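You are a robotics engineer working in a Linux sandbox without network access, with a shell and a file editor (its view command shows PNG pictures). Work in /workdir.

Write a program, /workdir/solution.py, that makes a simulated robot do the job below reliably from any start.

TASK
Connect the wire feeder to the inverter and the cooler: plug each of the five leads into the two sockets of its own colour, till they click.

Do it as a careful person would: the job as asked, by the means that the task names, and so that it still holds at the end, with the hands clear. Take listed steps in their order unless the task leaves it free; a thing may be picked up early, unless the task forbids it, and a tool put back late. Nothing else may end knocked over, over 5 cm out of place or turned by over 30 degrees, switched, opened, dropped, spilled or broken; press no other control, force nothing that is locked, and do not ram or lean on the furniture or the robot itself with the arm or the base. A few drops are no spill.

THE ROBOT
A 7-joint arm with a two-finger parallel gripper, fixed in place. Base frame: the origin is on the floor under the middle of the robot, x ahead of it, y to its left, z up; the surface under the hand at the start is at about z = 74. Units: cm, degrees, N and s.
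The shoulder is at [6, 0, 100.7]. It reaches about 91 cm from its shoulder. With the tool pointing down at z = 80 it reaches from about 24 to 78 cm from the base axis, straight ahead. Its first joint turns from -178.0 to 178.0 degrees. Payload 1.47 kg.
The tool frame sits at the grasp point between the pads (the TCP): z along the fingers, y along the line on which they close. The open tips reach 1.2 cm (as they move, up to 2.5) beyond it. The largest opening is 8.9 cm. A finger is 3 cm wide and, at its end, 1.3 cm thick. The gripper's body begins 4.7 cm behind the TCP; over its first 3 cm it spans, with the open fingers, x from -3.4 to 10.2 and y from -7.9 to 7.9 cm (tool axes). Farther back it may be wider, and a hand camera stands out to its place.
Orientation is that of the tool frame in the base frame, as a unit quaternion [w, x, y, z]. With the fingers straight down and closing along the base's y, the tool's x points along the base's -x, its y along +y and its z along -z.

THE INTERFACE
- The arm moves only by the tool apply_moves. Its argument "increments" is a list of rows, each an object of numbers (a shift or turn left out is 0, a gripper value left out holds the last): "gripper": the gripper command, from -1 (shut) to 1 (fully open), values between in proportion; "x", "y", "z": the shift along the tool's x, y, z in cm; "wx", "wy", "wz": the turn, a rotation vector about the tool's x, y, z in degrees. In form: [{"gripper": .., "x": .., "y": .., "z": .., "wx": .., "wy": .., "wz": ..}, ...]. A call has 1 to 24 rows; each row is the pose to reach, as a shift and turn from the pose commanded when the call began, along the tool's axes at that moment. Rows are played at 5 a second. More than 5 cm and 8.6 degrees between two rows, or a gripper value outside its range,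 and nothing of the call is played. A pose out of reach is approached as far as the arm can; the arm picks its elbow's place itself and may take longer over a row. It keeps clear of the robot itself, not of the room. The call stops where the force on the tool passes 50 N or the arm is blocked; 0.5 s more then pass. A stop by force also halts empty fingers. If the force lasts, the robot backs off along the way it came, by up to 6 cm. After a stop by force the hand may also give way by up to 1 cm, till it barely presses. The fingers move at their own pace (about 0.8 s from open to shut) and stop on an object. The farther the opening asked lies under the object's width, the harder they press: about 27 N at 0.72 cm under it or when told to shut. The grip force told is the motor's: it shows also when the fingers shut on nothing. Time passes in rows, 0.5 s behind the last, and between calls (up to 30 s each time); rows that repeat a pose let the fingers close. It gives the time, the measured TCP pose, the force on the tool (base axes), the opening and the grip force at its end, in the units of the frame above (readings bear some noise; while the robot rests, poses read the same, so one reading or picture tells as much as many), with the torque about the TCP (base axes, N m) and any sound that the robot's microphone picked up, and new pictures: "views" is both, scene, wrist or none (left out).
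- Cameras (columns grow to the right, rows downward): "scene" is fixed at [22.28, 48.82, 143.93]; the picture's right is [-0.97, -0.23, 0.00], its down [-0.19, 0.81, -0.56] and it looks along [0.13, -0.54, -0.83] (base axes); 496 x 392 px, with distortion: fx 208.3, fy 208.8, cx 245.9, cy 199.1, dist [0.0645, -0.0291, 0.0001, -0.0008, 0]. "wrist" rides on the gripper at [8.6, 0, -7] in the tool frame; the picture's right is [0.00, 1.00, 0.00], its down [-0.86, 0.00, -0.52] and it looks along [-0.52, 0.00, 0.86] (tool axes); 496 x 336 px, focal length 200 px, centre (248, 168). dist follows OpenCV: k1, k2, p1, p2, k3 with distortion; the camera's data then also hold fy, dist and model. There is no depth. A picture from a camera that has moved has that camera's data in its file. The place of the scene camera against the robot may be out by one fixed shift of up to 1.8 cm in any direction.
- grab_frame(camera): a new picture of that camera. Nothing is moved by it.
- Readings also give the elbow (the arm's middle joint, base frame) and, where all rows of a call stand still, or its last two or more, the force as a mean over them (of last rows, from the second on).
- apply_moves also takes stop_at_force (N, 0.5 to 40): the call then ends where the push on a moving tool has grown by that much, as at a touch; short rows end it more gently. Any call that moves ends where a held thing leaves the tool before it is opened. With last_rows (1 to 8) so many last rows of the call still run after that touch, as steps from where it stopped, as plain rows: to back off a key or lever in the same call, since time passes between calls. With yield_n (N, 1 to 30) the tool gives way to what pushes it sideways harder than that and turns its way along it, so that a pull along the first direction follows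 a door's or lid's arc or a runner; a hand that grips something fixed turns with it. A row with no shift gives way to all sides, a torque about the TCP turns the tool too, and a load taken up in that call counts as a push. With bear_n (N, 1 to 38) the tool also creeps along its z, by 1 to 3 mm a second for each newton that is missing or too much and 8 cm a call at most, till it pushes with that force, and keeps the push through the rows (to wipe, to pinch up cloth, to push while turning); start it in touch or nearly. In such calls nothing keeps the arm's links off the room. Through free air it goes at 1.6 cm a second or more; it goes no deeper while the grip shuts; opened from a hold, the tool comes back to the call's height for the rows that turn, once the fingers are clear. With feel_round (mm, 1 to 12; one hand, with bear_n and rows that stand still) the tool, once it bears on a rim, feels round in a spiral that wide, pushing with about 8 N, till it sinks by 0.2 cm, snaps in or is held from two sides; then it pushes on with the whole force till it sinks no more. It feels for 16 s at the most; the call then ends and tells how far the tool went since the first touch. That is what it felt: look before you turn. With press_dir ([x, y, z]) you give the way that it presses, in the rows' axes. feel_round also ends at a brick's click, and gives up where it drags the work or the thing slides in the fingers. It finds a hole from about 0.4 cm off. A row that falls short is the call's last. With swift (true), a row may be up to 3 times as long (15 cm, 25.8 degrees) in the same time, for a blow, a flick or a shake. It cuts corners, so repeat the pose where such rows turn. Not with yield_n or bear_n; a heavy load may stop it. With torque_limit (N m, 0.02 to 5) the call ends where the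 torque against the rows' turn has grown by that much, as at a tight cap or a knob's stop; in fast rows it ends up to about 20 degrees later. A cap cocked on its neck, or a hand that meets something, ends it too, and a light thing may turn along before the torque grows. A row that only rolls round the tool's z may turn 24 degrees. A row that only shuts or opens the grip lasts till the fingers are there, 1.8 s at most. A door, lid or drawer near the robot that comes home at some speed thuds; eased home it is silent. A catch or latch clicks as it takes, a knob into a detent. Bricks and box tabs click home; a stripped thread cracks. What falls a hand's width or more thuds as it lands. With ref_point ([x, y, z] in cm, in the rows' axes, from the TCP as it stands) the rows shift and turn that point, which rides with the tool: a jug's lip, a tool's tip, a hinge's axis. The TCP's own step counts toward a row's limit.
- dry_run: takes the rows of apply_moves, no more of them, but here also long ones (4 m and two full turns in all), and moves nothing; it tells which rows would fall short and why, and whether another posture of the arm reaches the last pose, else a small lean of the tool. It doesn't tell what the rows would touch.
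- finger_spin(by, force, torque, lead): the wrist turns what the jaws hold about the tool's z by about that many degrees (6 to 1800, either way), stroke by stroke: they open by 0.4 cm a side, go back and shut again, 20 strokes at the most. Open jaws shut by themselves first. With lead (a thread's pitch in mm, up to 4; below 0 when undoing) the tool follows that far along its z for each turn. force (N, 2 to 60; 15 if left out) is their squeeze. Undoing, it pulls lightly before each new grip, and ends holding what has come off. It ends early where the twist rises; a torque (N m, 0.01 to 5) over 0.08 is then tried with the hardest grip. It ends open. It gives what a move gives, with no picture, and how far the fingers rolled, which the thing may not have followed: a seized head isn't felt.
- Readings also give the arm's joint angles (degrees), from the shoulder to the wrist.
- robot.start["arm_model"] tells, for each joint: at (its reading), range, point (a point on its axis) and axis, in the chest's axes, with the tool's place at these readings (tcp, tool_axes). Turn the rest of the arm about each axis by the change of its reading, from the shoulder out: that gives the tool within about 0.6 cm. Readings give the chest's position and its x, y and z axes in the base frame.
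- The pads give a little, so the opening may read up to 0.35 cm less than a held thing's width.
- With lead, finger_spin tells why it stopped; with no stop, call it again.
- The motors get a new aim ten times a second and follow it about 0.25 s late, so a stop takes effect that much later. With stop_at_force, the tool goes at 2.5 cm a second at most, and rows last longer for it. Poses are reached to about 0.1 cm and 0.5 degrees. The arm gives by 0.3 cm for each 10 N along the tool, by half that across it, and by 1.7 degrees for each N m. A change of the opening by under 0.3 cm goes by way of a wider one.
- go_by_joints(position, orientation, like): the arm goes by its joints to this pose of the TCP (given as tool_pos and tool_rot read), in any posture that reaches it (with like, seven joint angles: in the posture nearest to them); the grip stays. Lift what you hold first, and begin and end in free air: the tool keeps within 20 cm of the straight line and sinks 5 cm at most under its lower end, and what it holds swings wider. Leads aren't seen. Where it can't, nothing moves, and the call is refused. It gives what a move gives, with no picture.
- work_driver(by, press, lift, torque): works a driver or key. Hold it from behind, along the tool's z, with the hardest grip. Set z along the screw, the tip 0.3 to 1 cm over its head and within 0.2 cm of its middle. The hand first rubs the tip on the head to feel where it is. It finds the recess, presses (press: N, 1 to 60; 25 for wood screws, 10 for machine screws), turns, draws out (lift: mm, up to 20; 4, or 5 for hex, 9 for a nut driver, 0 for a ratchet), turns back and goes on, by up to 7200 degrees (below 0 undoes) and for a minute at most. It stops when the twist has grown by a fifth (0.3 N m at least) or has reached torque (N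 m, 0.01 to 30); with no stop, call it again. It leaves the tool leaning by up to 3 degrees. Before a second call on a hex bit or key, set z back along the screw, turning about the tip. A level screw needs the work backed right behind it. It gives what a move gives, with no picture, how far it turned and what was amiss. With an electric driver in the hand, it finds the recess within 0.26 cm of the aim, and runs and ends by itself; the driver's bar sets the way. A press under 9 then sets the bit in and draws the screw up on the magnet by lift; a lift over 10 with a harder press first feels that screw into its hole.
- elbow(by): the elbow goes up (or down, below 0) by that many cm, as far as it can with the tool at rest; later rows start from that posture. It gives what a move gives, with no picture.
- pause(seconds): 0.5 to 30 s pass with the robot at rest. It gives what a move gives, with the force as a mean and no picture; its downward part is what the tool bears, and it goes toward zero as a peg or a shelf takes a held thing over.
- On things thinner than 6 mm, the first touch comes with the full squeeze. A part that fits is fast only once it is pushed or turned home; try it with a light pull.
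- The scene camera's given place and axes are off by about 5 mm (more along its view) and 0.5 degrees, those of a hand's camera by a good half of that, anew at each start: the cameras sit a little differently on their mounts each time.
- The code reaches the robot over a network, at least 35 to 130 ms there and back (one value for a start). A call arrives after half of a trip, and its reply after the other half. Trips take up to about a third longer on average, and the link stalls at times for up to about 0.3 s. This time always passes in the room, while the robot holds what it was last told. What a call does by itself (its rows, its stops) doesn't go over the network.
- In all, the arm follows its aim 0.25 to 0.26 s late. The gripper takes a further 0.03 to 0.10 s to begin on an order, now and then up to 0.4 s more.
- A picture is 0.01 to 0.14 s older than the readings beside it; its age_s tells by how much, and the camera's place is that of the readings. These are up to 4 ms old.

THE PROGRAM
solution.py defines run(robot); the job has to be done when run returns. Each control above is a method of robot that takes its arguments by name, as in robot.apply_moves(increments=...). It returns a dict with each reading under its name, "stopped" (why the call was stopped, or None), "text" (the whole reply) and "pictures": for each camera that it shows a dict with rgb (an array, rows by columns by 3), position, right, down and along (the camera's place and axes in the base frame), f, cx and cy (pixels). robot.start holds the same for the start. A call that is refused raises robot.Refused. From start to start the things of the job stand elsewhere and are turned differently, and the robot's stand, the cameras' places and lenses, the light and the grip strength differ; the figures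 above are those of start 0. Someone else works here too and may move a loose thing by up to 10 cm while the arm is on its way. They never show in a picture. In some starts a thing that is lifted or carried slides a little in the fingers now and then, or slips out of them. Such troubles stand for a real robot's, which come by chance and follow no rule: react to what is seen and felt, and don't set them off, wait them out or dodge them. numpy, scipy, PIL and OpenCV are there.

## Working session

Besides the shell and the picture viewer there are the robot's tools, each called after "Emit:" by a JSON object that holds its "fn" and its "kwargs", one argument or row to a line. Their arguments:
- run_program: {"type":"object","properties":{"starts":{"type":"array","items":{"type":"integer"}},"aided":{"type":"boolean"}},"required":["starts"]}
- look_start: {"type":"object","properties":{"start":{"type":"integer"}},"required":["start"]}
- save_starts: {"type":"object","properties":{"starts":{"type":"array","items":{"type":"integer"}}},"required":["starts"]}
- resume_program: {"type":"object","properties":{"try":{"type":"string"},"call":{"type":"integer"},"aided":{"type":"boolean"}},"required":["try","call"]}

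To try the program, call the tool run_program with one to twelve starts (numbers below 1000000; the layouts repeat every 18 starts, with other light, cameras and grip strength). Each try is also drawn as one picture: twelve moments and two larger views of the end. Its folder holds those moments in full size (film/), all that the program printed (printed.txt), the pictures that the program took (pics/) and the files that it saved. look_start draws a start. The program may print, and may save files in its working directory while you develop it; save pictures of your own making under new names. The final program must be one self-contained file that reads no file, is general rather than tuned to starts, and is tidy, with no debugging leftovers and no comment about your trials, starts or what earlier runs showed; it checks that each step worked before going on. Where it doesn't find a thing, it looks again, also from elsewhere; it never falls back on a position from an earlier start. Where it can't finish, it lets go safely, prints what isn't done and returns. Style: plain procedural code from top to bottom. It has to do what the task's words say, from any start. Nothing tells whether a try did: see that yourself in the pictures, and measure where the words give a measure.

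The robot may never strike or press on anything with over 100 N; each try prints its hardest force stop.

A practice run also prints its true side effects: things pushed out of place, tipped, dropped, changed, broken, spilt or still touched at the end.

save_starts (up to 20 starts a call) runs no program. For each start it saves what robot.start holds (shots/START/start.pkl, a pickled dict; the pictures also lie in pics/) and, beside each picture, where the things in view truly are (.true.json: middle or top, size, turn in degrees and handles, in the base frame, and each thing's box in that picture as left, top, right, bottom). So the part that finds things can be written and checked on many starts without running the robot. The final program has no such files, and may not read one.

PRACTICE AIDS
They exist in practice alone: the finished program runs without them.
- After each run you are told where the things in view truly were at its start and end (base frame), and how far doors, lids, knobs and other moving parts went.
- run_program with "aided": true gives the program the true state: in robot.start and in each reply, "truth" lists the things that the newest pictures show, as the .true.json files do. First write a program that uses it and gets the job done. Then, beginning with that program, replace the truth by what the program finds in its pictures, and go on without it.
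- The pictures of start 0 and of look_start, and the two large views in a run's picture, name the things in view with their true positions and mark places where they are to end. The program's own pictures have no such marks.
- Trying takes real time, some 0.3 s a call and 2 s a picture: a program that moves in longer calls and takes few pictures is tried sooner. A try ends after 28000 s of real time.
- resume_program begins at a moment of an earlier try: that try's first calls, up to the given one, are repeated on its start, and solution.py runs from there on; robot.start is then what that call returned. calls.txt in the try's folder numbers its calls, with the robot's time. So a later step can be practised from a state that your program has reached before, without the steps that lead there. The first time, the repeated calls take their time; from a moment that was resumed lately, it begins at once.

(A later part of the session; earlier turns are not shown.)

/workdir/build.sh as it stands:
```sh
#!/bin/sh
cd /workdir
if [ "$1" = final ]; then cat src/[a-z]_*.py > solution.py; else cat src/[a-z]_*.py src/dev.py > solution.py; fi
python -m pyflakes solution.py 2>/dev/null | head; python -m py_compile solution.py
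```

```bash
cd /workdir && cat src/g_work.py src/h_main.py src/dev.py
```

```text
# ---------------------------------------------------------------- handling the plugs

CARRY_HEIGHT = 8.0


def over_bench(job, place, out, height):
    """A place, moved away from the fronts and up to be at least so far out and so high."""
    side, now_out, now_height = bench_coords(job, place)
    return bench_point(job, side, max(out, now_out), max(height, now_height))


def relax(job):
    """Give way until the tool hardly presses."""
    for _ in range(4):
        play(job, [{}] * 2)
        if not pressing(job):
            return
        play(job, rows_along(job, [(job.place + 0.03 * job.force, job.axes)]))


def withdraw(job, place):
    """Raise the empty hand; if a loop has caught on it, give that slack and try again."""
    for _ in range(4):
        if feel_along(job, place, job.axes, 5.0) or not pressing(job):
            return
        slack = 3.0 * unit(job.force * (1, 1, 0) + 1e-6)
        feel_along(job, over_bench(job, job.place + slack - 5.0 * UP, 7.0, 6.0), job.axes, 5.0)
        place = np.r_[job.place[:2], place[2]]


def let_go(job, opening):
    """Open the fingers so far, then wider as they come off the lead, and take the hand away."""
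    relax(job)
    set_fingers(job, opening)
    clear = backed_off(job, job.place, job.axes)
    if feel_along(job, job.place - 3.0 * job.axes[:, 2], job.axes, 5.0) and hand_is_clear(job, job.place, job.axes, opening + 3.0):
        set_fingers(job, opening + 3.0)
    withdraw(job, clear)
    set_fingers(job, FULL_OPENING)
    withdraw(job, over_bench(job, job.place, 12.0, 17.0))


def approach(job, grasp, later_poses):
    """Bring the hand over a grasp, in a posture that reaches it and these poses; False if none does."""
    hover = backed_off(job, grasp.place, grasp.axes)
    above = over_bench(job, hover, 12.0, 13.0)
    poses = [(hover, grasp.axes), (grasp.place, grasp.axes)] + later_poses
    for second_try in (False, True):
        rewind(job, azimuth(job, above), grasp.wind)
        if second_try:
            go_by_joints(job, over_bench(job, hover, 20.0, 26.0), grasp.axes, grasp.wind)
        move(job, above, grasp.axes)
        if within_reach(job, poses):
            break
    else:
        return False
    move(job, hover, grasp.axes)
    play(job, [{}], views="wrist")
    view, plug = make_view(job, job.reply), grasp.plug
    label_view(job, view)
    if plug_scores([view], plug.colour, plug.centre[None], plug.direction[None])[0] < -0.15:
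        move(job, above, grasp.axes)
        raise Trouble("it is no longer where it was")
    return True


def take(job, grasp):
    """Go down and grip; gives how the plug is held and whether firmly enough to plug it in."""
    set_fingers(job, grasp.opening)
    feel_along(job, grasp.place, grasp.axes, 6.0)
    short = (grasp.place - job.place) @ grasp.axes[:, 2]
    if short < 0.9:
        if short > 0.3:
            move(job, job.place - 0.15 * job.axes[:, 2], job.axes)
        set_fingers(job, 0.0)
        play(job, [{}] * 2)
    width = job.reply["grip_width"]
    if short >= 0.9 or not 0.4 * grasp.width < width < grasp.width + 0.5:
        let_go(job, grasp.opening)
        job.failed_grasps.append(grasp.place)
        raise Trouble(f"no grip: the fingers stopped {short:.1f} cm short and {width:.1f} cm apart")
    return holding(grasp, job.place, job.axes), grasp.on_body and short < 0.45 and abs(width - grasp.width) < 0.3


def carry(job, grasp, poses, force=6.5):
    """Take the held lead through these poses; False if it snags."""
    width = job.reply["grip_width"]
    for place, axes in poses:
        arrived = feel_along(job, place, axes, force)
        if job.reply["grip_width"] < width - 0.4 or lost_hold(job):
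            let_go(job, grasp.opening)
            raise Trouble("it slipped out of the fingers")
        if not arrived:
            return False
    return True


def lifted(job, place, axes, held, height=CARRY_HEIGHT):
    """This pose of the tool, raised to carry the held plug at this height."""
    return over_bench(job, place, 7.0, height - (axes @ held.centre)[2]), axes


def way_to_spot(job, move_, place, axes):
    """The poses from this one up, over what lies in between, and down to the end of a move."""
    grasp = move_.grasp
    if not move_.lift:
        return [(place + 1.2 * UP, axes), (move_.place + 1.2 * UP, axes), (move_.place, axes)]
    points = grasp.plug.obstacles
    passed = points[distance_to_path(points[:, :2], np.array([place, move_.place])[:, :2]) < 4.5]
    height = np.clip(passed[:, 2].max(initial=0.0) - job.origin[2] + 2.0, 3.0, CARRY_HEIGHT)
    held = holding(grasp, grasp.place, grasp.axes)
    return [lifted(job, place, axes, held, height), lifted(job, move_.place, move_.axes, held, height),
            (move_.place, move_.axes)]


def lay_down(job, move_):
    """Take the held plug to the end of a move and let it go; if it snags, lay it down there."""
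    poses = way_to_spot(job, move_, job.place, job.axes)
    place, axes = poses.pop()
    if not carry(job, move_.grasp, poses, force=5.5):
        job.failed_grasps.append(move_.grasp.place)
        place, axes = np.r_[job.place[:2], place[2]], job.axes
    carry(job, move_.grasp, [(place, axes)], force=4.0)
    let_go(job, move_.grasp.width + 2.2)


def push_home(job, grasp, held, socket):
    """Push the pin into the socket, feeling round for the hole; True once it has clicked."""
    for pitch, spiral in ((-1.0, 6.0), (-7.0, 9.0), (6.0, 9.0)):
        if not carry(job, grasp, [socket_pose(job, held, socket, -0.6, grasp.roll, pitch)], force=8.0):
            if not pressing(job):
                break
            relax(job)
        job.heard.discard("snap")
        play(job, [{}] * 5, bear_n=22.0, feel_round=spiral, press_dir=(job.inward @ job.axes).tolist())
        if "snap" in job.heard:
            return True
        relax(job)
        move(job, job.place - 1.8 * job.inward, job.axes, step=1.0)
    return False


def plug_in(job, task, grasp):
    """Take a plug to its socket and click it in; False if the arm doesn't reach all the way."""
    socket, held = task.socket, holding(grasp, grasp.place, grasp.axes)
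    before_socket = lifted(job, *socket_pose(job, held, socket, -3.5, grasp.roll), held)
    way = [lifted(job, grasp.place, grasp.axes, held), before_socket]
    if np.linalg.norm(grasp.plug.centre - job.sockets[socket]) < 3.5:
        way = []
    if not approach(job, grasp, way + [socket_pose(job, held, socket, 2.0, grasp.roll)]):
        return False
    held, firm = take(job, grasp)
    if not firm:
        job.failed_grasps.append(grasp.place)
        why = "the grip is poor"
    elif not carry(job, grasp, way + [socket_pose(job, held, socket, -1.5, grasp.roll)]):
        why = "the lead is held back on the way"
    elif not push_home(job, grasp, held, socket):
        why = "it doesn't click"
    else:
        job.plugged.add(socket)
        let_go(job, grasp.width + 1.2)
        return True
    back = SimpleNamespace(grasp=grasp, place=grasp.place, axes=grasp.axes, lift=True)
    lay_down(job, ([move_ for move_ in best_move(job, task, grasp) if move_.lift] + [back])[0])
    raise Trouble(why)


def move_plug(job, task):
    """Move a plug to where it is out of the way and easy to take up."""
    job.moves[task.plug.colour] += 1
    for move_ in possible_moves(job, task)[:3]:
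        grasp = move_.grasp
        if approach(job, grasp, way_to_spot(job, move_, grasp.place, grasp.axes)):
            take(job, grasp)
            return lay_down(job, move_)
        job.failed_grasps.append(grasp.place)
    raise Trouble("the hand can't get at it")


def work_on(job, views, task):
    """Look closely at a plug, then plug it in or, if it lies badly, move it."""
    colour = task.plug.colour
    scene = read_scene(job, views + close_views(job, task.plug.centre), [colour])
    again = [plug for plug in scene.plugs[colour] if np.linalg.norm(plug.centre - task.plug.centre) < 2.0]
    if again:
        task.plug = again[0]
    elif job.setbacks[colour] < 3:
        raise Trouble("it isn't there at a closer look")
    if again and not task.loops:
        for grasp in plugging_grasps(job, task.plug, task.socket):
            if grasp.cost + 20.0 * bool(trap(job, task)) < 7.0 + 3.0 * job.put_off[colour] and plug_in(job, task, grasp):
                job.setbacks[colour] = job.put_off[colour] = 0
                return
        job.put_off[colour] += 1
    move_plug(job, task)


def press_in(job, views, socket):
    """Push home a plug that hangs in its socket."""
    plug = SimpleNamespace(colour=SOCKETS[socket][0], direction=job.inward,
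                           centre=job.sockets[socket] - (HALF_BODY + 0.5) * job.inward)
    plug.cable = trace_cable(job, views, plug.colour, plug.centre, plug.direction)
    plug.obstacles = obstacles(read_scene(job, views, []), plug)
    for grasp in plugging_grasps(job, plug, socket):
        if approach(job, grasp, [(grasp.place + 2.0 * job.inward, grasp.axes)]):
            take(job, grasp)
            play(job, [{}] * 10, bear_n=22.0, press_dir=(job.inward @ job.axes).tolist())
            job.plugged.add(socket)
            return let_go(job, grasp.width + 1.2)


def check_sockets(job):
    """Look at every socket. Strike off those whose plugs are out, and push home any that is half in."""
    popped = "pop" in job.heard
    job.heard.discard("pop")
    views = take_views(job, SOCKET_CHECK)
    extents = [standing_out(job, views, socket) for socket in range(len(SOCKETS))]
    for socket in sorted(job.plugged):
        colour = SOCKETS[socket][0]
        if not extents[socket] or (popped and extents[socket] > 2.1 + 2.0 * PLUG_RADIUS[colour]):
            print(f"A {colour} plug has come out of its socket.")
            job.plugged.remove(socket)
    for socket in np.flatnonzero(extents):
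        if socket not in job.plugged:
            press_in(job, views, int(socket))


# ---------------------------------------------------------------- the job

MOST_ROUNDS = 40


def survey(job, count):
    """What lies on the bench; if plugs are missing, looked at again from elsewhere."""
    scene = read_scene(job, take_views(job, SURVEY), COLOURS)
    if sum(map(len, scene.plugs.values())) + len(job.plugged) < len(SOCKETS):
        poses = np.add(SECOND_LOOK, (2.0 * (count % 3 - 1), 0, count % 2, 0))
        scene = read_scene(job, scene.views + take_views(job, poses), COLOURS)
    return scene


def connect_leads(job):
    """Look, deal with one plug, and look again, until all are seen to be in."""
    task = True
    for count in range(MOST_ROUNDS):
        try:
            if "pop" in job.heard or task is None or len(job.plugged) == len(SOCKETS):
                check_sockets(job)
                if len(job.plugged) == len(SOCKETS) and "pop" not in job.heard:
                    return
            scene = survey(job, count)
            task = choose_task(job, scene)
            if task is None:
                raise Trouble("no loose plug is in sight")
            job.setbacks[task.plug.colour] += 1
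            work_on(job, scene.views, task)
            job.setbacks[task.plug.colour] = max(job.setbacks[task.plug.colour] - 1, 0)
        except Trouble as trouble:
            print(f"Going on after a setback: {trouble}.")


def run(robot):
    job = SimpleNamespace(robot=robot, arm=robot.start["arm_model"], chest=np.array(robot.start["chest position"]),
                          mount=np.zeros(6), heard=set(), plugged=set(), table_end=None, failed_grasps=[],
                          setbacks=Counter(), put_off=Counter(), moves=Counter())
    job.shoulder = job.chest + job.arm["point"][0]
    set_bench(job, ROUGH_TABLE_Z * UP, 0.0)
    take_reading(job, robot.start)
    try:
        find_sockets(job)
        connect_leads(job)
    except Trouble as trouble:
        print(f"Stopping: {trouble}.")
    missing = [SOCKETS[k][0] for k in range(len(SOCKETS)) if k not in job.plugged]
    print("Not plugged in: " + ", ".join(missing) + "." if missing else "All ten plugs clicked in.")


# ---- development wrapper
import pickle, time, traceback, zlib
np.set_printoptions(precision=1, suppress=True, linewidth=200)
DUMP, LOGF, VIEWS, JOB = [], open('log.txt', 'w'), [], []
def log(*a):
    print('%6.1f' % (JOB[0].reply['clock'] if JOB else 0), *a, file=LOGF, flush=True)
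def bc(p): return np.array(bench_coords(JOB[0], np.asarray(p, float)))
def pl(p): return '%s %s y%.0f p%.0f s%.2f f%.2f n%d' % (p.colour, bc(p.centre), wrap(yaw_of(p.direction) - JOB[0].yaw), pitch_of(p.direction), p.score, p.fit, len(p.cable))
def gr(g): return 'None' if g is None else 'cost %.1f wind %d open %.1f body %d roll %s at %s' % (g.cost, g.wind, g.opening, g.on_body, getattr(g, 'roll', None), bc(g.place)) + ' back %.1f' % g.back
def wrap_fn(name, after=None, before=None):
    old = globals()[name]
    def new(*a, **k):
        if before: before(*a, **k)
        try:
            r = old(*a, **k)
        except Trouble as t:
            if name in ('work_on', 'check_sockets'): log('!! TROUBLE', t)
            raise
        if after: after(r, *a, **k)
        return r
    globals()[name] = new
def _view(v, job, reply):
    if not JOB: JOB.append(job)
    v.truth = reply.get('truth'); v.n = len(VIEWS)
    VIEWS.append({**{k: x for k, x in vars(v).items() if k in ('focal','centre','given_place','given_axes','tool_place','tool_axes','opening','truth')}, 'png': cv2.imencode('.png', v.rgb)[1], 'clock': reply['clock']})
wrap_fn('make_view', _view)
def _scene(s, job, views, colours):
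    DUMP.append(dict(clock=job.reply['clock'], colours=list(colours), views=[v.n for v in views], call=CALLS[0],
        job=pickle.loads(pickle.dumps({k: v for k, v in vars(job).items() if k not in ('robot', 'reply')}))))
    log('scene', len(DUMP) - 1, 'call', CALLS[0], 'pics', [v.n for v in views], 'plugged', sorted(job.plugged))
    T = {(t['name'], tuple(t['centre'])): t for v in views for t in (v.truth or []) if 'plug' in t['name']}
    for c, ps in s.plugs.items():
        if len(ps) < len(free_sockets(job, c)): log('    MISSING', c)
        for p in ps:
            ts = [t for t in T.values() if t['name'] == c + ' plug']; e = ''
            if ts:
                t = min(ts, key=lambda t: np.linalg.norm(t['centre'] - p.centre)); d = p.centre - t['centre']
                err = np.r_[d @ p.direction, d @ np.cross(UP, p.direction), d[2], (yaw_of(p.direction) - t['yaw']) % 180 - 90, abs(pitch_of(p.direction)) - abs(t['tilt'] - 90)]
                e = 'err %s' % err
                if np.abs(err[:3]).max() > .45 or np.abs(err[3:]).max() > 6: e += ' BAD'
            if len(colours) == 1 or 'BAD' in e: log('   ', pl(p), e)
wrap_fn('read_scene', _scene)
wrap_fn('work_on', before=lambda job, views, task: log('== work', pl(task.plug), '-> socket', task.socket, 'cost %.1f' % task.cost, 'loops', task.loops, 'TRAP' * bool(trap(job, task))))
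wrap_fn('plug_in', before=lambda job, task, g: log('  plug_in', gr(g)))
def mv(m):
    h = holding(m.grasp, m.grasp.place, m.grasp.axes)
    return gr(m.grasp) + ' total %.1f to %s y%.0f' % (m.cost, bc(m.place + m.axes @ h.centre), wrap(yaw_of(m.axes @ h.direction) - JOB[0].yaw))
wrap_fn('possible_moves', lambda ms, job, task: log('  shifting', mv(ms[0]) if ms else None, '| next', ['%.0f%s' % (m.cost, 'cb'[m.grasp.on_body]) for m in ms[1:6]]))
wrap_fn('lay_down', before=lambda job, m: log('  lay at', bc(m.place)))
wrap_fn('standing_out', lambda p, job, views, s: log('  socket', s, s in job.plugged, '%.1f' % p))
wrap_fn('press_in', before=lambda job, views, s: log('  PRESS', s))
wrap_fn('approach', lambda r, *a: r or log('  approach: out of reach'))
wrap_fn('take', lambda r, job, g: log('  took', job.reply['grip_width'], 'firm', r[1], 'lean %.0f' % r[0].lean, 'short %.2f' % ((g.place - job.place) @ g.axes[:, 2])))
wrap_fn('push_home', lambda r, job, g, held, socket: log('  pushed', r, 'tip err', np.round(np.array([job.right, job.inward, UP]) @ (job.place + job.axes @ held.tip - job.sockets[socket]), 2).tolist()))
_print = print
def print(*a, **k): _print(*a, **k) if 'file' in k else log('PRINT', *a)
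CALLS, TRACK = [0], []
def _reading(r, job, reply):
    CALLS[0] += 1
    TRACK.append((reply['clock'], reply['tool_pos'], reply['joint angles'], reply['wrist_force'], reply['grip_width']))
    if JOB and not (reply.get('heard') == 'snap' and 'sank' in str(reply.get('stopped'))) and (reply.get('stopped') or reply.get('heard') or 'out of reach' in reply.get('text', '')):
        log('     .', str(reply.get('stopped'))[:70], reply.get('heard') or '', 'REACH' * ('out of reach' in reply['text']), bc(job.place), 'F', reply['wrist_force'], 'w', reply['grip_width'], *([np.round(reply['joint angles']).astype(int).tolist()] if 'out of reach' in reply['text'] else []))
wrap_fn('take_reading', _reading)
_run = run
def run(robot):
    try:
        _run(robot)
    except Exception:
        log(traceback.format_exc()); raise
    finally:
        log('END plugged', sorted(JOB[0].plugged))
        pickle.dump(dict(track=TRACK, scenes=DUMP, views=VIEWS, job={k: v for k, v in vars(JOB[0]).items() if k not in ('robot', 'reply')}), open('dump.pkl', 'wb'))
```

```bash
cd /workdir && ./build.sh && rm -rf src_016 && cp -r src src_016 && cat sm.sh lg.sh && ls
```

```text
# sm.sh run : one line for each round
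awk '/== work/{if(l)print l; l=$1" "$4" "$0; sub(/^.*== work /,"",l); gsub(/ +/," ",l); gsub(/\[ /,"[",l); sub(/ p-?[0-9]+ s.* -> socket/," >",l); sub(/ cost /," c",l); sub(/ loops \[\]/,"",l); sub(/ loops /," ",l); gsub(/[\047]/,"",l); l=int($1)" "l}
/  plug_in/{l=l" |P"$4}
/  shifting/{x=$0; gsub(/ +/," ",x); gsub(/\[ /,"[",x); if($3=="None")l=l" |M none"; else{sub(/^.* total /,"",x); sub(/ \| next.*/,"",x); l=l" |M"($10?"b":"c")$4"/"x}}
/  took/{if($5!="True")l=l" w"$3}
/  pushed/{l=l" "($3=="True"?"OK":"NOCLICK")}
/TROUBLE/{x=$0; sub(/^.*TROUBLE /,"",x); l=l" !"substr(x,1,46)}
/ pop| thud/{l=l" ("($0~/ pop/?"pop":"thud")")"}
/approach: out/{l=l" REACH"}
/come out/{l=l" "$4"-OUT"}
/END|Traceback|Error/{print l; l=""; print}' runs/$1/log.txt
# lg.sh run from to
awk -v a=$2 -v b=$3 '$1+0>=a && $1+0<=b' runs/$1/log.txt | grep -v "BAD\|seated?\|MISSING\|PRINT" | sed 's/stopped in row [0-9]*: //; s/the force on the tool changed by as much as was aske/FORCE/; s/ pics \[[0-9, ]*\]//; s/ call [0-9]*//; s/  */ /g' | cut -c1-150
__pycache__
base.py
bk.py
build.sh
ed.py
ends.py
ev.py
ex1.py
ex2.py
ex3.py
ex4.py
ex5.py
ex6.py
ex7.py
exh.py
gs.py
gv.py
jt.py
kn.py
lg.sh
lv.py
mk7.py
mkexp.py
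mont.py
off.py
pics
pv.py
rc.py
runs
sc.py
shots
sm.sh
solution.py
sp.py
src
src_011b
src_014
src_016
start0
t1.py
t10.py
t11.py
t12.py
t13.py
t14.py
t15.py
t16.py
t17.py
t18.py
t2.py
t3.py
t4.py
t5.py
t6.py
t7.py
t8.py
t9.py
three.sh
tl.py
tmp
tops.py
vl.py
vs.py
```

Emit:
{"fn": "run_program", "kwargs": {
  "starts": [0,1,2,3,4,5,7,9,11,14,16,17],
  "aided": true
}}

```text
start 0: the program ran to its end; ended at 1857 s after 1107 calls; force stops 0; side effects: none; picture: runs/016_start0/film.png
truly, at the start (base frame, cm): yellow control lead middle [14.1, 37.2, 74.5]; yellow plug middle [23.0, 45.3, 74.9], turned -62.0 degrees; yellow plug middle [25.8, 40.0, 74.9], turned -62.0 degrees; black power lead middle [26.9, 27.0, 74.6]; black plug middle [35.4, 35.4, 75.1], turned -60.0 degrees; black plug middle [38.4, 30.2, 75.1], turned -60.0 degrees; red water hose middle [40.6, 23.8, 74.5]; red plug middle [50.1, 31.1, 74.8], turned -67.0 degrees; red plug middle [52.4, 25.6, 74.8], turned -66.0 degrees; green gas hose middle [49.8, 3.9, 74.5]; green plug middle [54.7, 14.9, 74.8], turned -38.0 degrees; green plug middle [59.4, 11.1, 74.8], turned -38.0 degrees; blue water hose middle [57.0, -0.7, 74.5]; blue plug middle [64.7, 8.5, 74.8], turned -55.0 degrees; blue plug middle [68.2, 3.6, 74.8], turned -55.0 degrees
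truly, at the end (base frame, cm): yellow control lead middle [35.1, 37.3, 78.6]; yellow plug middle [35.6, 51.8, 79.1], turned -44.0 degrees; yellow plug middle [49.7, 37.7, 79.0], turned -46.0 degrees; black power lead middle [31.2, 41.2, 77.7]; black plug middle [31.7, 55.7, 79.0], turned -43.0 degrees; black plug middle [45.7, 41.7, 79.0], turned -48.0 degrees; red water hose middle [59.2, 17.8, 77.9]; red plug middle [61.5, 26.0, 79.0], turned -43.0 degrees; red plug middle [72.3, 15.0, 79.0], turned -51.0 degrees; green gas hose middle [38.9, 33.5, 78.2]; green plug middle [39.5, 47.9, 79.0], turned -44.0 degrees; green plug middle [53.5, 33.9, 79.0], turned -48.0 degrees; blue water hose middle [55.1, 16.7, 77.5]; blue plug middle [57.5, 29.9, 79.0], turned -44.0 degrees; blue plug middle [68.5, 18.8, 79.0], turned -47.0 degrees; brass tip holder middle [5.4, 52.0, 76.5], turned -45.0 degrees

start 1: the program ran to its end; ended at 3113 s after 1962 calls; force stops 0; side effects: none; picture: runs/016_start1/film.png
truly, at the start (base frame, cm): yellow control lead middle [35.9, 32.9, 74.4]; yellow plug middle [42.6, 38.6, 74.9], turned -32.0 degrees; yellow plug middle [47.7, 35.4, 74.9], turned -33.0 degrees; black power lead middle [34.5, 18.3, 74.8]; black plug middle [36.2, 30.0, 75.1], turned -24.0 degrees; black plug middle [42.1, 27.9, 75.1], turned -25.0 degrees; red water hose middle [36.5, 14.6, 74.6]; red plug middle [44.5, 22.9, 75.0], turned -57.0 degrees; red plug middle [46.4, 20.8, 74.8], turned -45.0 degrees; green gas hose middle [50.2, 13.0, 74.5]; green plug middle [54.8, 24.0, 74.8], turned -37.0 degrees; green plug middle [58.8, 21.3, 74.8], turned -33.0 degrees; blue water hose middle [57.1, 4.7, 74.5]; blue plug middle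 [65.6, 13.2, 74.8], turned -60.0 degrees; blue plug middle [68.6, 8.0, 74.8], turned -59.0 degrees
truly, at the end (base frame, cm): yellow control lead middle [38.2, 35.7, 77.0]; yellow plug middle [39.2, 48.2, 79.0], turned -42.0 degrees; yellow plug middle [53.2, 34.2, 79.0], turned -46.0 degrees; black power lead middle [34.7, 37.6, 77.7]; black plug middle [35.3, 52.1, 79.0], turned -42.0 degrees; black plug middle [49.2, 38.1, 79.0], turned -48.0 degrees; red water hose middle [62.7, 9.2, 77.5]; red plug middle [65.0, 22.5, 79.0], turned -45.0 degrees; green gas hose middle [49.3, 20.3, 76.6]; green plug middle [57.2, 30.2, 78.9], turned -42.0 degrees; green plug middle [47.9, 30.5, 74.8], turned 10.0 degrees; blue water hose middle [58.8, 13.0, 77.8]; blue plug middle [61.1, 26.3, 79.0], turned -43.0 degrees; blue plug middle [72.1, 15.3, 79.0], turned -47.0 degrees

start 2: the program ran to its end; ended at 1534 s after 973 calls; force stops 0; side effects: none; picture: runs/016_start2/film.png
truly, at the start (base frame, cm): yellow control lead middle [33.8, -0.4, 74.5]; yellow plug middle [45.8, 0.6, 74.9], turned -100.0 degrees; yellow plug middle [44.8, -5.3, 74.9], turned -100.0 degrees; black power lead middle [43.4, -12.7, 74.6]; black plug middle [52.8, -5.0, 75.1], turned -65.0 degrees; black plug middle [55.1, -10.6, 75.1], turned -64.0 degrees; red water hose middle [34.7, -16.6, 74.8]; red plug middle [46.2, -18.6, 75.0], turned -114.0 degrees; red plug middle [44.9, -22.5, 74.9], turned -106.0 degrees; green gas hose middle [41.3, -26.5, 74.5]; green plug middle [53.3, -27.8, 74.8], turned -110.0 degrees; green plug middle [51.1, -33.4, 74.8], turned -111.0 degrees; blue water hose middle [40.9, -44.1, 74.5]; blue plug middle [52.7,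 -41.9, 74.8], turned -94.0 degrees; blue plug middle [52.3, -47.9, 74.8], turned -94.0 degrees; brass tip holder middle [35.6, 28.0, 76.5], turned -90.0 degrees
truly, at the end (base frame, cm): yellow control lead middle [46.2, -3.6, 78.2]; yellow plug middle [56.8, 6.5, 79.0], turned -90.0 degrees; yellow plug middle [56.8, -13.5, 79.0], turned -90.0 degrees; black power lead middle [46.3, 2.0, 77.6]; black plug middle [56.8, 11.9, 79.0], turned -88.0 degrees; black plug middle [56.8, -7.9, 79.0], turned -92.0 degrees; red water hose middle [47.9, -35.4, 77.9]; red plug middle [56.8, -30.2, 79.0], turned -87.0 degrees; red plug middle [56.5, -45.5, 79.0], turned -96.0 degrees; green gas hose middle [46.2, -8.9, 78.2]; green plug middle [56.8, 0.9, 79.0], turned -89.0 degrees; green plug middle [56.8, -18.9, 79.0], turned -93.0 degrees; blue water hose middle [45.8, -32.4, 77.4]; blue plug middle [56.8, -24.6, 79.0], turned -89.0 degrees; blue plug middle [56.8, -40.3, 79.0], turned -91.0 degrees

start 3: the program ran to its end; ended at 1560 s after 917 calls; force stops 0; side effects: none; picture: runs/016_start3/film.png
truly, at the start (base frame, cm): yellow control lead middle [42.1, 10.9, 74.5]; yellow plug middle [53.6, 14.5, 74.9], turned -87.0 degrees; yellow plug middle [53.9, 8.5, 74.9], turned -87.0 degrees; black power lead middle [45.1, 2.0, 74.6]; black plug middle [57.0, 1.9, 75.1], turned -105.0 degrees; black plug middle [55.5, -3.9, 75.1], turned -105.0 degrees; red water hose middle [42.9, -13.7, 74.5]; red plug middle [54.8, -12.2, 74.8], turned -97.0 degrees; red plug middle [54.1, -18.2, 74.8], turned -97.0 degrees; green gas hose middle [40.4, -34.8, 74.8]; green plug middle [48.1, -25.6, 74.8], turned -53.0 degrees; green plug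 middle [50.9, -29.5, 74.9], turned -50.0 degrees; blue water hose middle [45.0, -34.3, 75.3]; blue plug middle [54.1, -41.6, 75.0], turned -141.0 degrees; blue plug middle [52.4, -43.2, 74.9], turned -128.0 degrees
truly, at the end (base frame, cm): yellow control lead middle [56.2, 1.5, 78.5]; yellow plug middle [66.8, 11.4, 79.1], turned -89.0 degrees; yellow plug middle [66.8, -8.5, 79.0], turned -91.0 degrees; black power lead middle [56.2, 7.0, 77.6]; black plug middle [66.8, 16.9, 79.0], turned -88.0 degrees; black plug middle [66.8, -2.9, 79.0], turned -93.0 degrees; red water hose middle [55.8, -32.9, 77.5]; green gas hose middle [56.2, -4.0, 78.1]; green plug middle [66.8, 5.9, 79.0], turned -87.0 degrees; blue water hose middle [55.7, -27.4, 77.8]; blue peg board middle [45.6, 45.5, 75.3], turned -90.0 degrees; leaflet middle [85.5, 44.5, 87.3], turned -90.0 degrees

start 4: the program ran to its end; ended at 1401 s after 835 calls; force stops 0; side effects: none; picture: runs/016_start4/film.png
truly, at the start (base frame, cm): yellow control lead middle [33.2, 9.5, 74.5]; yellow plug middle [44.2, 5.4, 74.9], turned -123.0 degrees; yellow plug middle [42.8, 3.1, 74.9], turned -111.0 degrees; black power lead middle [38.0, -3.7, 74.6]; black plug middle [49.4, -7.5, 75.1], turned -122.0 degrees; black plug middle [46.1, -12.5, 75.1], turned -123.0 degrees; red water hose middle [41.4, -25.4, 74.5]; red plug middle [51.3, -18.7, 74.8], turned -71.0 degrees; red plug middle [53.3, -24.4, 74.8], turned -71.0 degrees; green gas hose middle [31.7, -36.5, 74.5]; green plug middle [43.7, -36.7, 74.8], turned -105.0 degrees; green plug middle [42.1, -42.4, 74.8], turned -105.0 degrees; blue water hose middle [39.1, -42.6, 74.8]; blue plug middle [50.4, -46.1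, 74.8], turned -120.0 degrees; blue plug middle [47.4, -51.3, 74.8], turned -120.0 degrees
truly, at the end (base frame, cm): yellow control lead middle [46.2, -8.4, 78.3]; yellow plug middle [56.8, -18.5, 79.0], turned -90.0 degrees; black power lead middle [46.2, -3.0, 77.6]; black plug middle [56.8, -12.9, 79.0], turned -93.0 degrees; red water hose middle [45.7, -43.0, 77.8]; red plug middle [56.8, -35.1, 79.0], turned -89.0 degrees; red plug middle [56.8, -50.7, 79.0], turned -91.0 degrees; green gas hose middle [46.2, -14.0, 78.2]; green plug middle [56.8, -4.1, 79.0], turned -88.0 degrees; green plug middle [56.8, -23.9, 79.0], turned -93.0 degrees; blue water hose middle [45.6, -37.1, 78.1]; blue plug middle [56.8, -29.6, 78.9], turned -88.0 degrees; blue plug middle [56.8, -45.2, 79.0], turned -92.0 degrees

start 5: the program ran to its end; ended at 1447 s after 896 calls; force stops 0; side effects: none; picture: runs/016_start5/film.png
truly, at the start (base frame, cm): yellow control lead middle [27.4, 38.6, 74.5]; yellow plug middle [30.7, 50.2, 74.9], turned -30.0 degrees; yellow plug middle [35.9, 47.1, 74.9], turned -30.0 degrees; black power lead middle [30.6, 22.1, 74.6]; black plug middle [39.7, 29.9, 75.1], turned -64.0 degrees; black plug middle [42.3, 24.5, 75.1], turned -64.0 degrees; red water hose middle [50.8, 7.9, 74.5]; red plug middle [52.9, 19.7, 74.8], turned -25.0 degrees; red plug middle [58.3, 17.2, 74.8], turned -25.0 degrees; green gas hose middle [60.6, -1.3, 74.5]; green plug middle [62.8, 10.5, 74.8], turned -25.0 degrees; green plug middle [68.3, 8.0, 74.8], turned -25.0 degrees; blue water hose middle [57.1, -10.3, 74.7]; blue plug middle [62.1, 0.6, 74.9], turned -38.0 degrees; blue plug middle [66.7, -3.0, 74.8], turned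 -39.0 degrees
truly, at the end (base frame, cm): yellow control lead middle [42.0, 30.3, 78.5]; yellow plug middle [42.7, 44.8, 79.0], turned -45.0 degrees; yellow plug middle [56.8, 30.7, 79.0], turned -46.0 degrees; black power lead middle [38.4, 34.1, 77.6]; black plug middle [38.8, 48.6, 79.0], turned -43.0 degrees; black plug middle [52.8, 34.6, 79.0], turned -47.0 degrees; red water hose middle [65.7, 9.3, 77.6]; red plug middle [68.6, 18.9, 79.0], turned -42.0 degrees; red plug middle [78.8, 7.9, 78.9], turned -56.0 degrees; green gas hose middle [46.2, 26.2, 78.2]; green plug middle [46.6, 40.8, 79.0], turned -43.0 degrees; green plug middle [60.7, 26.8, 79.0], turned -46.0 degrees; blue water hose middle [62.3, 9.6, 77.2]; blue plug middle [64.6, 22.9, 79.0], turned -44.0 degrees; blue plug middle [75.6, 11.8, 78.9], turned -47.0 degrees; brass tip holder middle [12.4, 45.0, 76.5], turned -45.0 degrees

start 7: the program ran to its end; ended at 1689 s after 1030 calls; force stops 0; side effects: none; picture: runs/016_start7/film.png
truly, at the start (base frame, cm): yellow control lead middle [19.1, 37.5, 74.5]; yellow plug middle [27.0, 46.5, 74.9], turned -56.0 degrees; yellow plug middle [30.4, 41.6, 74.9], turned -56.0 degrees; black power lead middle [30.3, 35.0, 74.6]; black plug middle [40.8, 40.7, 75.1], turned -76.0 degrees; black plug middle [42.3, 34.9, 75.1], turned -76.0 degrees; red water hose middle [45.3, 18.2, 74.7]; red plug middle [51.0, 28.9, 74.8], turned -43.0 degrees; red plug middle [55.7, 24.1, 74.9], turned -45.0 degrees; green gas hose middle [46.9, 14.2, 74.7]; green plug middle [58.6, 16.2, 74.9], turned -95.0 degrees; green plug middle [58.5, 11.0, 74.8], turned -92.0 degrees; blue water hose middle [67.5, -2.4, 74.5];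 blue plug middle [72.1, 8.7, 74.8], turned -37.0 degrees; blue plug middle [76.9, 5.1, 74.8], turned -37.0 degrees
truly, at the end (base frame, cm): yellow control lead middle [38.8, 33.6, 77.9]; yellow plug middle [39.1, 48.2, 79.0], turned -43.0 degrees; yellow plug middle [53.3, 34.2, 79.0], turned -45.0 degrees; black power lead middle [34.7, 37.7, 77.5]; black plug middle [35.3, 52.1, 79.0], turned -43.0 degrees; black plug middle [49.2, 38.1, 78.9], turned -48.0 degrees; red water hose middle [62.7, 12.3, 77.8]; red plug middle [65.0, 22.4, 79.0], turned -41.0 degrees; red plug middle [75.7, 11.5, 79.0], turned -51.0 degrees; green gas hose middle [42.5, 29.8, 78.2]; green plug middle [43.1, 44.4, 79.0], turned -43.0 degrees; green plug middle [57.1, 30.4, 79.0], turned -48.0 degrees; blue water hose middle [58.8, 13.1, 77.3]; blue plug middle [61.1, 26.4, 79.0], turned -44.0 degrees; blue plug middle [72.1, 15.3, 79.0], turned -47.0 degrees

start 9: the program ran to its end; ended at 1901 s after 1200 calls; force stops 2, the hardest at 50 N; side effects: none; picture: runs/016_start9/film.png
truly, at the start (base frame, cm): yellow control lead middle [32.8, 6.4, 74.5]; yellow plug middle [45.1, 5.9, 74.9], turned -105.0 degrees; yellow plug middle [42.6, -0.2, 75.0], turned -109.0 degrees; black power lead middle [42.2, 2.3, 75.5]; black plug middle [54.0, 0.8, 75.2], turned -111.0 degrees; black plug middle [52.3, -3.9, 75.4], turned -106.0 degrees; red water hose middle [42.3, -16.0, 74.5]; red plug middle [52.9, -10.8, 74.8], turned -79.0 degrees; red plug middle [54.4, -16.6, 74.8], turned -79.0 degrees; green gas hose middle [36.1, -25.0, 74.7]; green plug middle [46.3, -30.1, 74.9], turned 72.0 degrees; green plug middle [44.2, -32.5, 75.1],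 turned 38.0 degrees; blue water hose middle [36.1, -44.0, 74.5]; blue plug middle [47.0, -39.1, 74.8], turned -80.0 degrees; blue plug middle [48.0, -45.0, 74.8], turned -80.0 degrees
truly, at the end (base frame, cm): yellow control lead middle [46.2, 1.4, 78.3]; yellow plug middle [56.8, 11.4, 79.0], turned -88.0 degrees; yellow plug middle [56.8, -8.5, 79.0], turned -90.0 degrees; black power lead middle [46.2, 7.0, 77.8]; black plug middle [56.8, 16.9, 79.0], turned -88.0 degrees; red water hose middle [45.7, -32.9, 77.8]; red plug middle [56.8, -25.1, 79.0], turned -88.0 degrees; red plug middle [56.8, -40.7, 79.0], turned -92.0 degrees; green gas hose middle [46.2, -4.1, 78.3]; green plug middle [56.8, -14.0, 79.0], turned 89.0 degrees; green plug middle [56.8, 5.9, 79.0], turned 92.0 degrees; blue water hose middle [45.8, -27.5, 77.5]; blue plug middle [56.8, -19.6, 79.0], turned -88.0 degrees; blue plug middle [56.8, -35.3, 79.0], turned -90.0 degrees

start 11: the program ran to its end; ended at 1662 s after 1017 calls; force stops 0; side effects: none; picture: runs/016_start11/film.png
truly, at the start (base frame, cm): yellow control lead middle [12.9, 41.7, 74.5]; yellow plug middle [19.5, 51.8, 74.9], turned -48.0 degrees; yellow plug middle [23.5, 47.4, 74.9], turned -47.0 degrees; black power lead middle [31.3, 35.0, 74.6]; black plug middle [38.3, 44.6, 75.1], turned -50.0 degrees; black plug middle [42.1, 40.0, 75.1], turned -50.0 degrees; red water hose middle [34.7, 17.5, 74.5]; red plug middle [39.8, 28.3, 74.8], turned -40.0 degrees; red plug middle [44.4, 24.5, 74.8], turned -40.0 degrees; green gas hose middle [52.0, 13.9, 74.5]; green plug middle [56.4, 25.0, 74.8], turned -36.0 degrees; green plug middle [61.3, 21.5, 74.8], turned -36.0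 degrees; blue water hose middle [59.4, 5.4, 74.5]; blue plug middle [64.2, 16.4, 74.8], turned -38.0 degrees; blue plug middle [68.9, 12.7, 74.8], turned -38.0 degrees
truly, at the end (base frame, cm): yellow control lead middle [31.5, 40.9, 78.3]; yellow plug middle [32.1, 55.4, 79.0], turned -45.0 degrees; yellow plug middle [46.1, 41.3, 79.0], turned -46.0 degrees; black power lead middle [27.8, 44.7, 77.7]; black plug middle [28.2, 59.2, 79.0], turned -43.0 degrees; black plug middle [42.2, 45.2, 79.0], turned -47.0 degrees; red water hose middle [56.7, 18.2, 79.9]; red plug middle [57.9, 29.5, 79.0], turned -42.0 degrees; red plug middle [68.9, 18.5, 79.0], turned 132.0 degrees; green gas hose middle [35.4, 37.0, 77.8]; green plug middle [36.0, 51.4, 79.0], turned -42.0 degrees; green plug middle [50.0, 37.4, 79.0], turned -47.0 degrees; blue water hose middle [51.7, 20.1, 77.4]; blue plug middle [54.0, 33.4, 79.0], turned -43.0 degrees; blue plug middle [65.0, 22.4, 78.9], turned -46.0 degrees; brass tip holder middle [1.8, 55.6, 76.5], turned -45.0 degrees

start 14: the program ran to its end; ended at 1828 s after 1084 calls; force stops 0; side effects: none; picture: runs/016_start14/film.png
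truly, at the start (base frame, cm): yellow control lead middle [33.5, 30.3, 74.5]; yellow plug middle [36.5, 41.8, 74.9], turned -28.0 degrees; yellow plug middle [41.8, 39.0, 74.9], turned -28.0 degrees; black power lead middle [37.8, 16.1, 75.0]; black plug middle [37.7, 27.6, 75.1], turned -15.0 degrees; black plug middle [41.7, 27.4, 75.2], turned -6.0 degrees; red water hose middle [42.3, 12.7, 74.5]; red plug middle [51.6, 20.1, 74.8], turned -65.0 degrees; red plug middle [53.4, 16.3, 74.8], turned -57.0 degrees; green gas hose middle [46.0, 4.9, 74.5]; green plug middle [55.9, 11.7, 74.8], turned -70.0 degrees; green plug middle [58.0, 6.0, 74.8], turned -70.0 degrees; blue water hose middle [64.4, -7.6, 74.5]; blue plug middle [68.1, 3.8, 74.8], turned -32.0 degrees; blue plug middle [73.2, 0.6, 74.8], turned -32.0 degrees
truly, at the end (base frame, cm): yellow control lead middle [42.2, 30.4, 77.1]; yellow plug middle [42.7, 44.8, 79.0], turned -44.0 degrees; yellow plug middle [56.7, 30.7, 78.9], turned -46.0 degrees; black power lead middle [38.3, 34.1, 77.7]; black plug middle [38.8, 48.6, 79.0], turned -43.0 degrees; black plug middle [52.8, 34.6, 79.0], turned -48.0 degrees; red water hose middle [66.1, 8.6, 77.9]; red plug middle [68.6, 18.9, 79.0], turned -41.0 degrees; red plug middle [79.2, 7.9, 79.0], turned -52.0 degrees; green gas hose middle [46.1, 26.3, 78.4]; green plug middle [46.6, 40.8, 79.0], turned -43.0 degrees; green plug middle [60.6, 26.8, 79.0], turned -47.0 degrees; blue water hose middle [62.4, 9.5, 77.4]; blue plug middle [64.6, 22.8, 79.0], turned -44.0 degrees; blue plug middle [75.7, 11.8, 79.0], turned -46.0 degrees; blue peg board middle [3.6, 53.8, 75.3], turned -45.0 degrees

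start 16: the program ran to its end; ended at 1942 s after 1206 calls; force stops 1, the hardest at 50 N; side effects: none; picture: runs/016_start16/film.png
truly, at the start (base frame, cm): yellow control lead middle [37.8, 18.9, 74.5]; yellow plug middle [48.2, 25.0, 74.9], turned -74.0 degrees; yellow plug middle [49.9, 19.2, 74.9], turned -74.0 degrees; black power lead middle [30.0, 0.4, 74.9]; black plug middle [38.2, 7.8, 75.4], turned 142.0 degrees; black plug middle [40.3, 5.0, 75.2], turned 104.0 degrees; red water hose middle [34.7, -9.3, 74.5]; red plug middle [46.4, -8.4, 74.8], turned -101.0 degrees; red plug middle [45.9, -13.7, 74.8], turned -97.0 degrees; green gas hose middle [42.2, -19.2, 74.5]; green plug middle [53.4, -23.3, 74.8], turned -125.0 degrees; green plug middle [50.0, -28.2, 74.8], turned -125.0 degrees; blue water hose middle [38.2, -42.9, 74.4]; blue plug middle [47.2, -34.9, 74.8], turned -63.0 degrees; blue plug middle [49.9, -40.2, 74.8], turned -63.0 degrees
truly, at the end (base frame, cm): yellow control lead middle [46.2, 6.3, 78.8]; yellow plug middle [56.8, 16.4, 79.1], turned -88.0 degrees; yellow plug middle [56.8, -3.5, 79.1], turned -90.0 degrees; black power lead middle [46.2, 11.9, 78.2]; black plug middle [56.8, 2.1, 79.0], turned 88.0 degrees; black plug middle [56.8, 21.9, 79.0], turned 93.0 degrees; red water hose middle [50.1, -24.4, 78.3]; red plug middle [56.8, -20.1, 79.0], turned -88.0 degrees; red plug middle [56.8, -35.5, 79.0], turned -95.0 degrees; green gas hose middle [46.2, 1.0, 78.6]; green plug middle [56.8, 10.9, 79.0], turned -88.0 degrees; green plug middle [56.8, -8.9, 79.0], turned -91.0 degrees; blue water hose middle [45.7, -22.4, 77.5]; blue plug middle [56.8, -14.6, 79.0], turned -88.0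 degrees; blue plug middle [56.8, -30.2, 78.9], turned -91.0 degrees; brass tip holder middle [35.6, 38.0, 76.5], turned -90.0 degrees

start 17: the program ran to its end; ended at 1621 s after 975 calls; force stops 0; side effects: none; picture: runs/016_start17/film.png
truly, at the start (base frame, cm): yellow control lead middle [33.2, 26.3, 74.5]; yellow plug middle [44.8, 23.2, 74.9], turned -120.0 degrees; yellow plug middle [41.8, 18.0, 74.9], turned -119.0 degrees; black power lead middle [32.1, 6.5, 74.9]; black plug middle [41.6, 12.2, 75.4], turned 130.0 degrees; black plug middle [43.3, 8.7, 75.2], turned 93.0 degrees; red water hose middle [37.2, -2.5, 74.5]; red plug middle [49.3, -2.3, 74.8], turned -104.0 degrees; red plug middle [47.8, -8.0, 74.8], turned -103.0 degrees; green gas hose middle [41.0, -15.8, 74.5]; green plug middle [53.0, -16.0, 74.8], turned -105.0 degrees; green plug middle [51.5, -21.8, 74.8], turned -105.0 degrees; blue water hose middle [29.8, -37.1, 74.5]; blue plug middle [39.7, -30.4, 74.8], turned -70.0 degrees; blue plug middle [41.7, -36.0, 74.8], turned -70.0 degrees
truly, at the end (base frame, cm): yellow control lead middle [46.7, 8.8, 78.2]; yellow plug middle [56.8, 16.5, 79.0], turned -91.0 degrees; yellow plug middle [56.8, -3.4, 79.0], turned -94.0 degrees; black power lead middle [46.2, 11.3, 78.3]; black plug middle [56.8, 2.1, 79.0], turned 88.0 degrees; black plug middle [56.8, 21.8, 79.0], turned 93.0 degrees; red water hose middle [45.6, -28.0, 77.8]; red plug middle [56.7, -20.2, 79.0], turned -87.0 degrees; red plug middle [56.8, -35.7, 79.0], turned -92.0 degrees; green gas hose middle [46.1, 1.1, 78.9]; green plug middle [56.8, 10.9, 79.0], turned -88.0 degrees; green plug middle [56.8, -8.9, 79.0],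 turned -92.0 degrees; blue water hose middle [45.8, -22.3, 77.4]; blue plug middle [56.8, -14.6, 78.9], turned -89.0 degrees; blue plug middle [56.8, -30.2, 78.9], turned -91.0 degrees; blue peg board middle [35.6, 50.5, 75.3], turned -90.0 degrees
```

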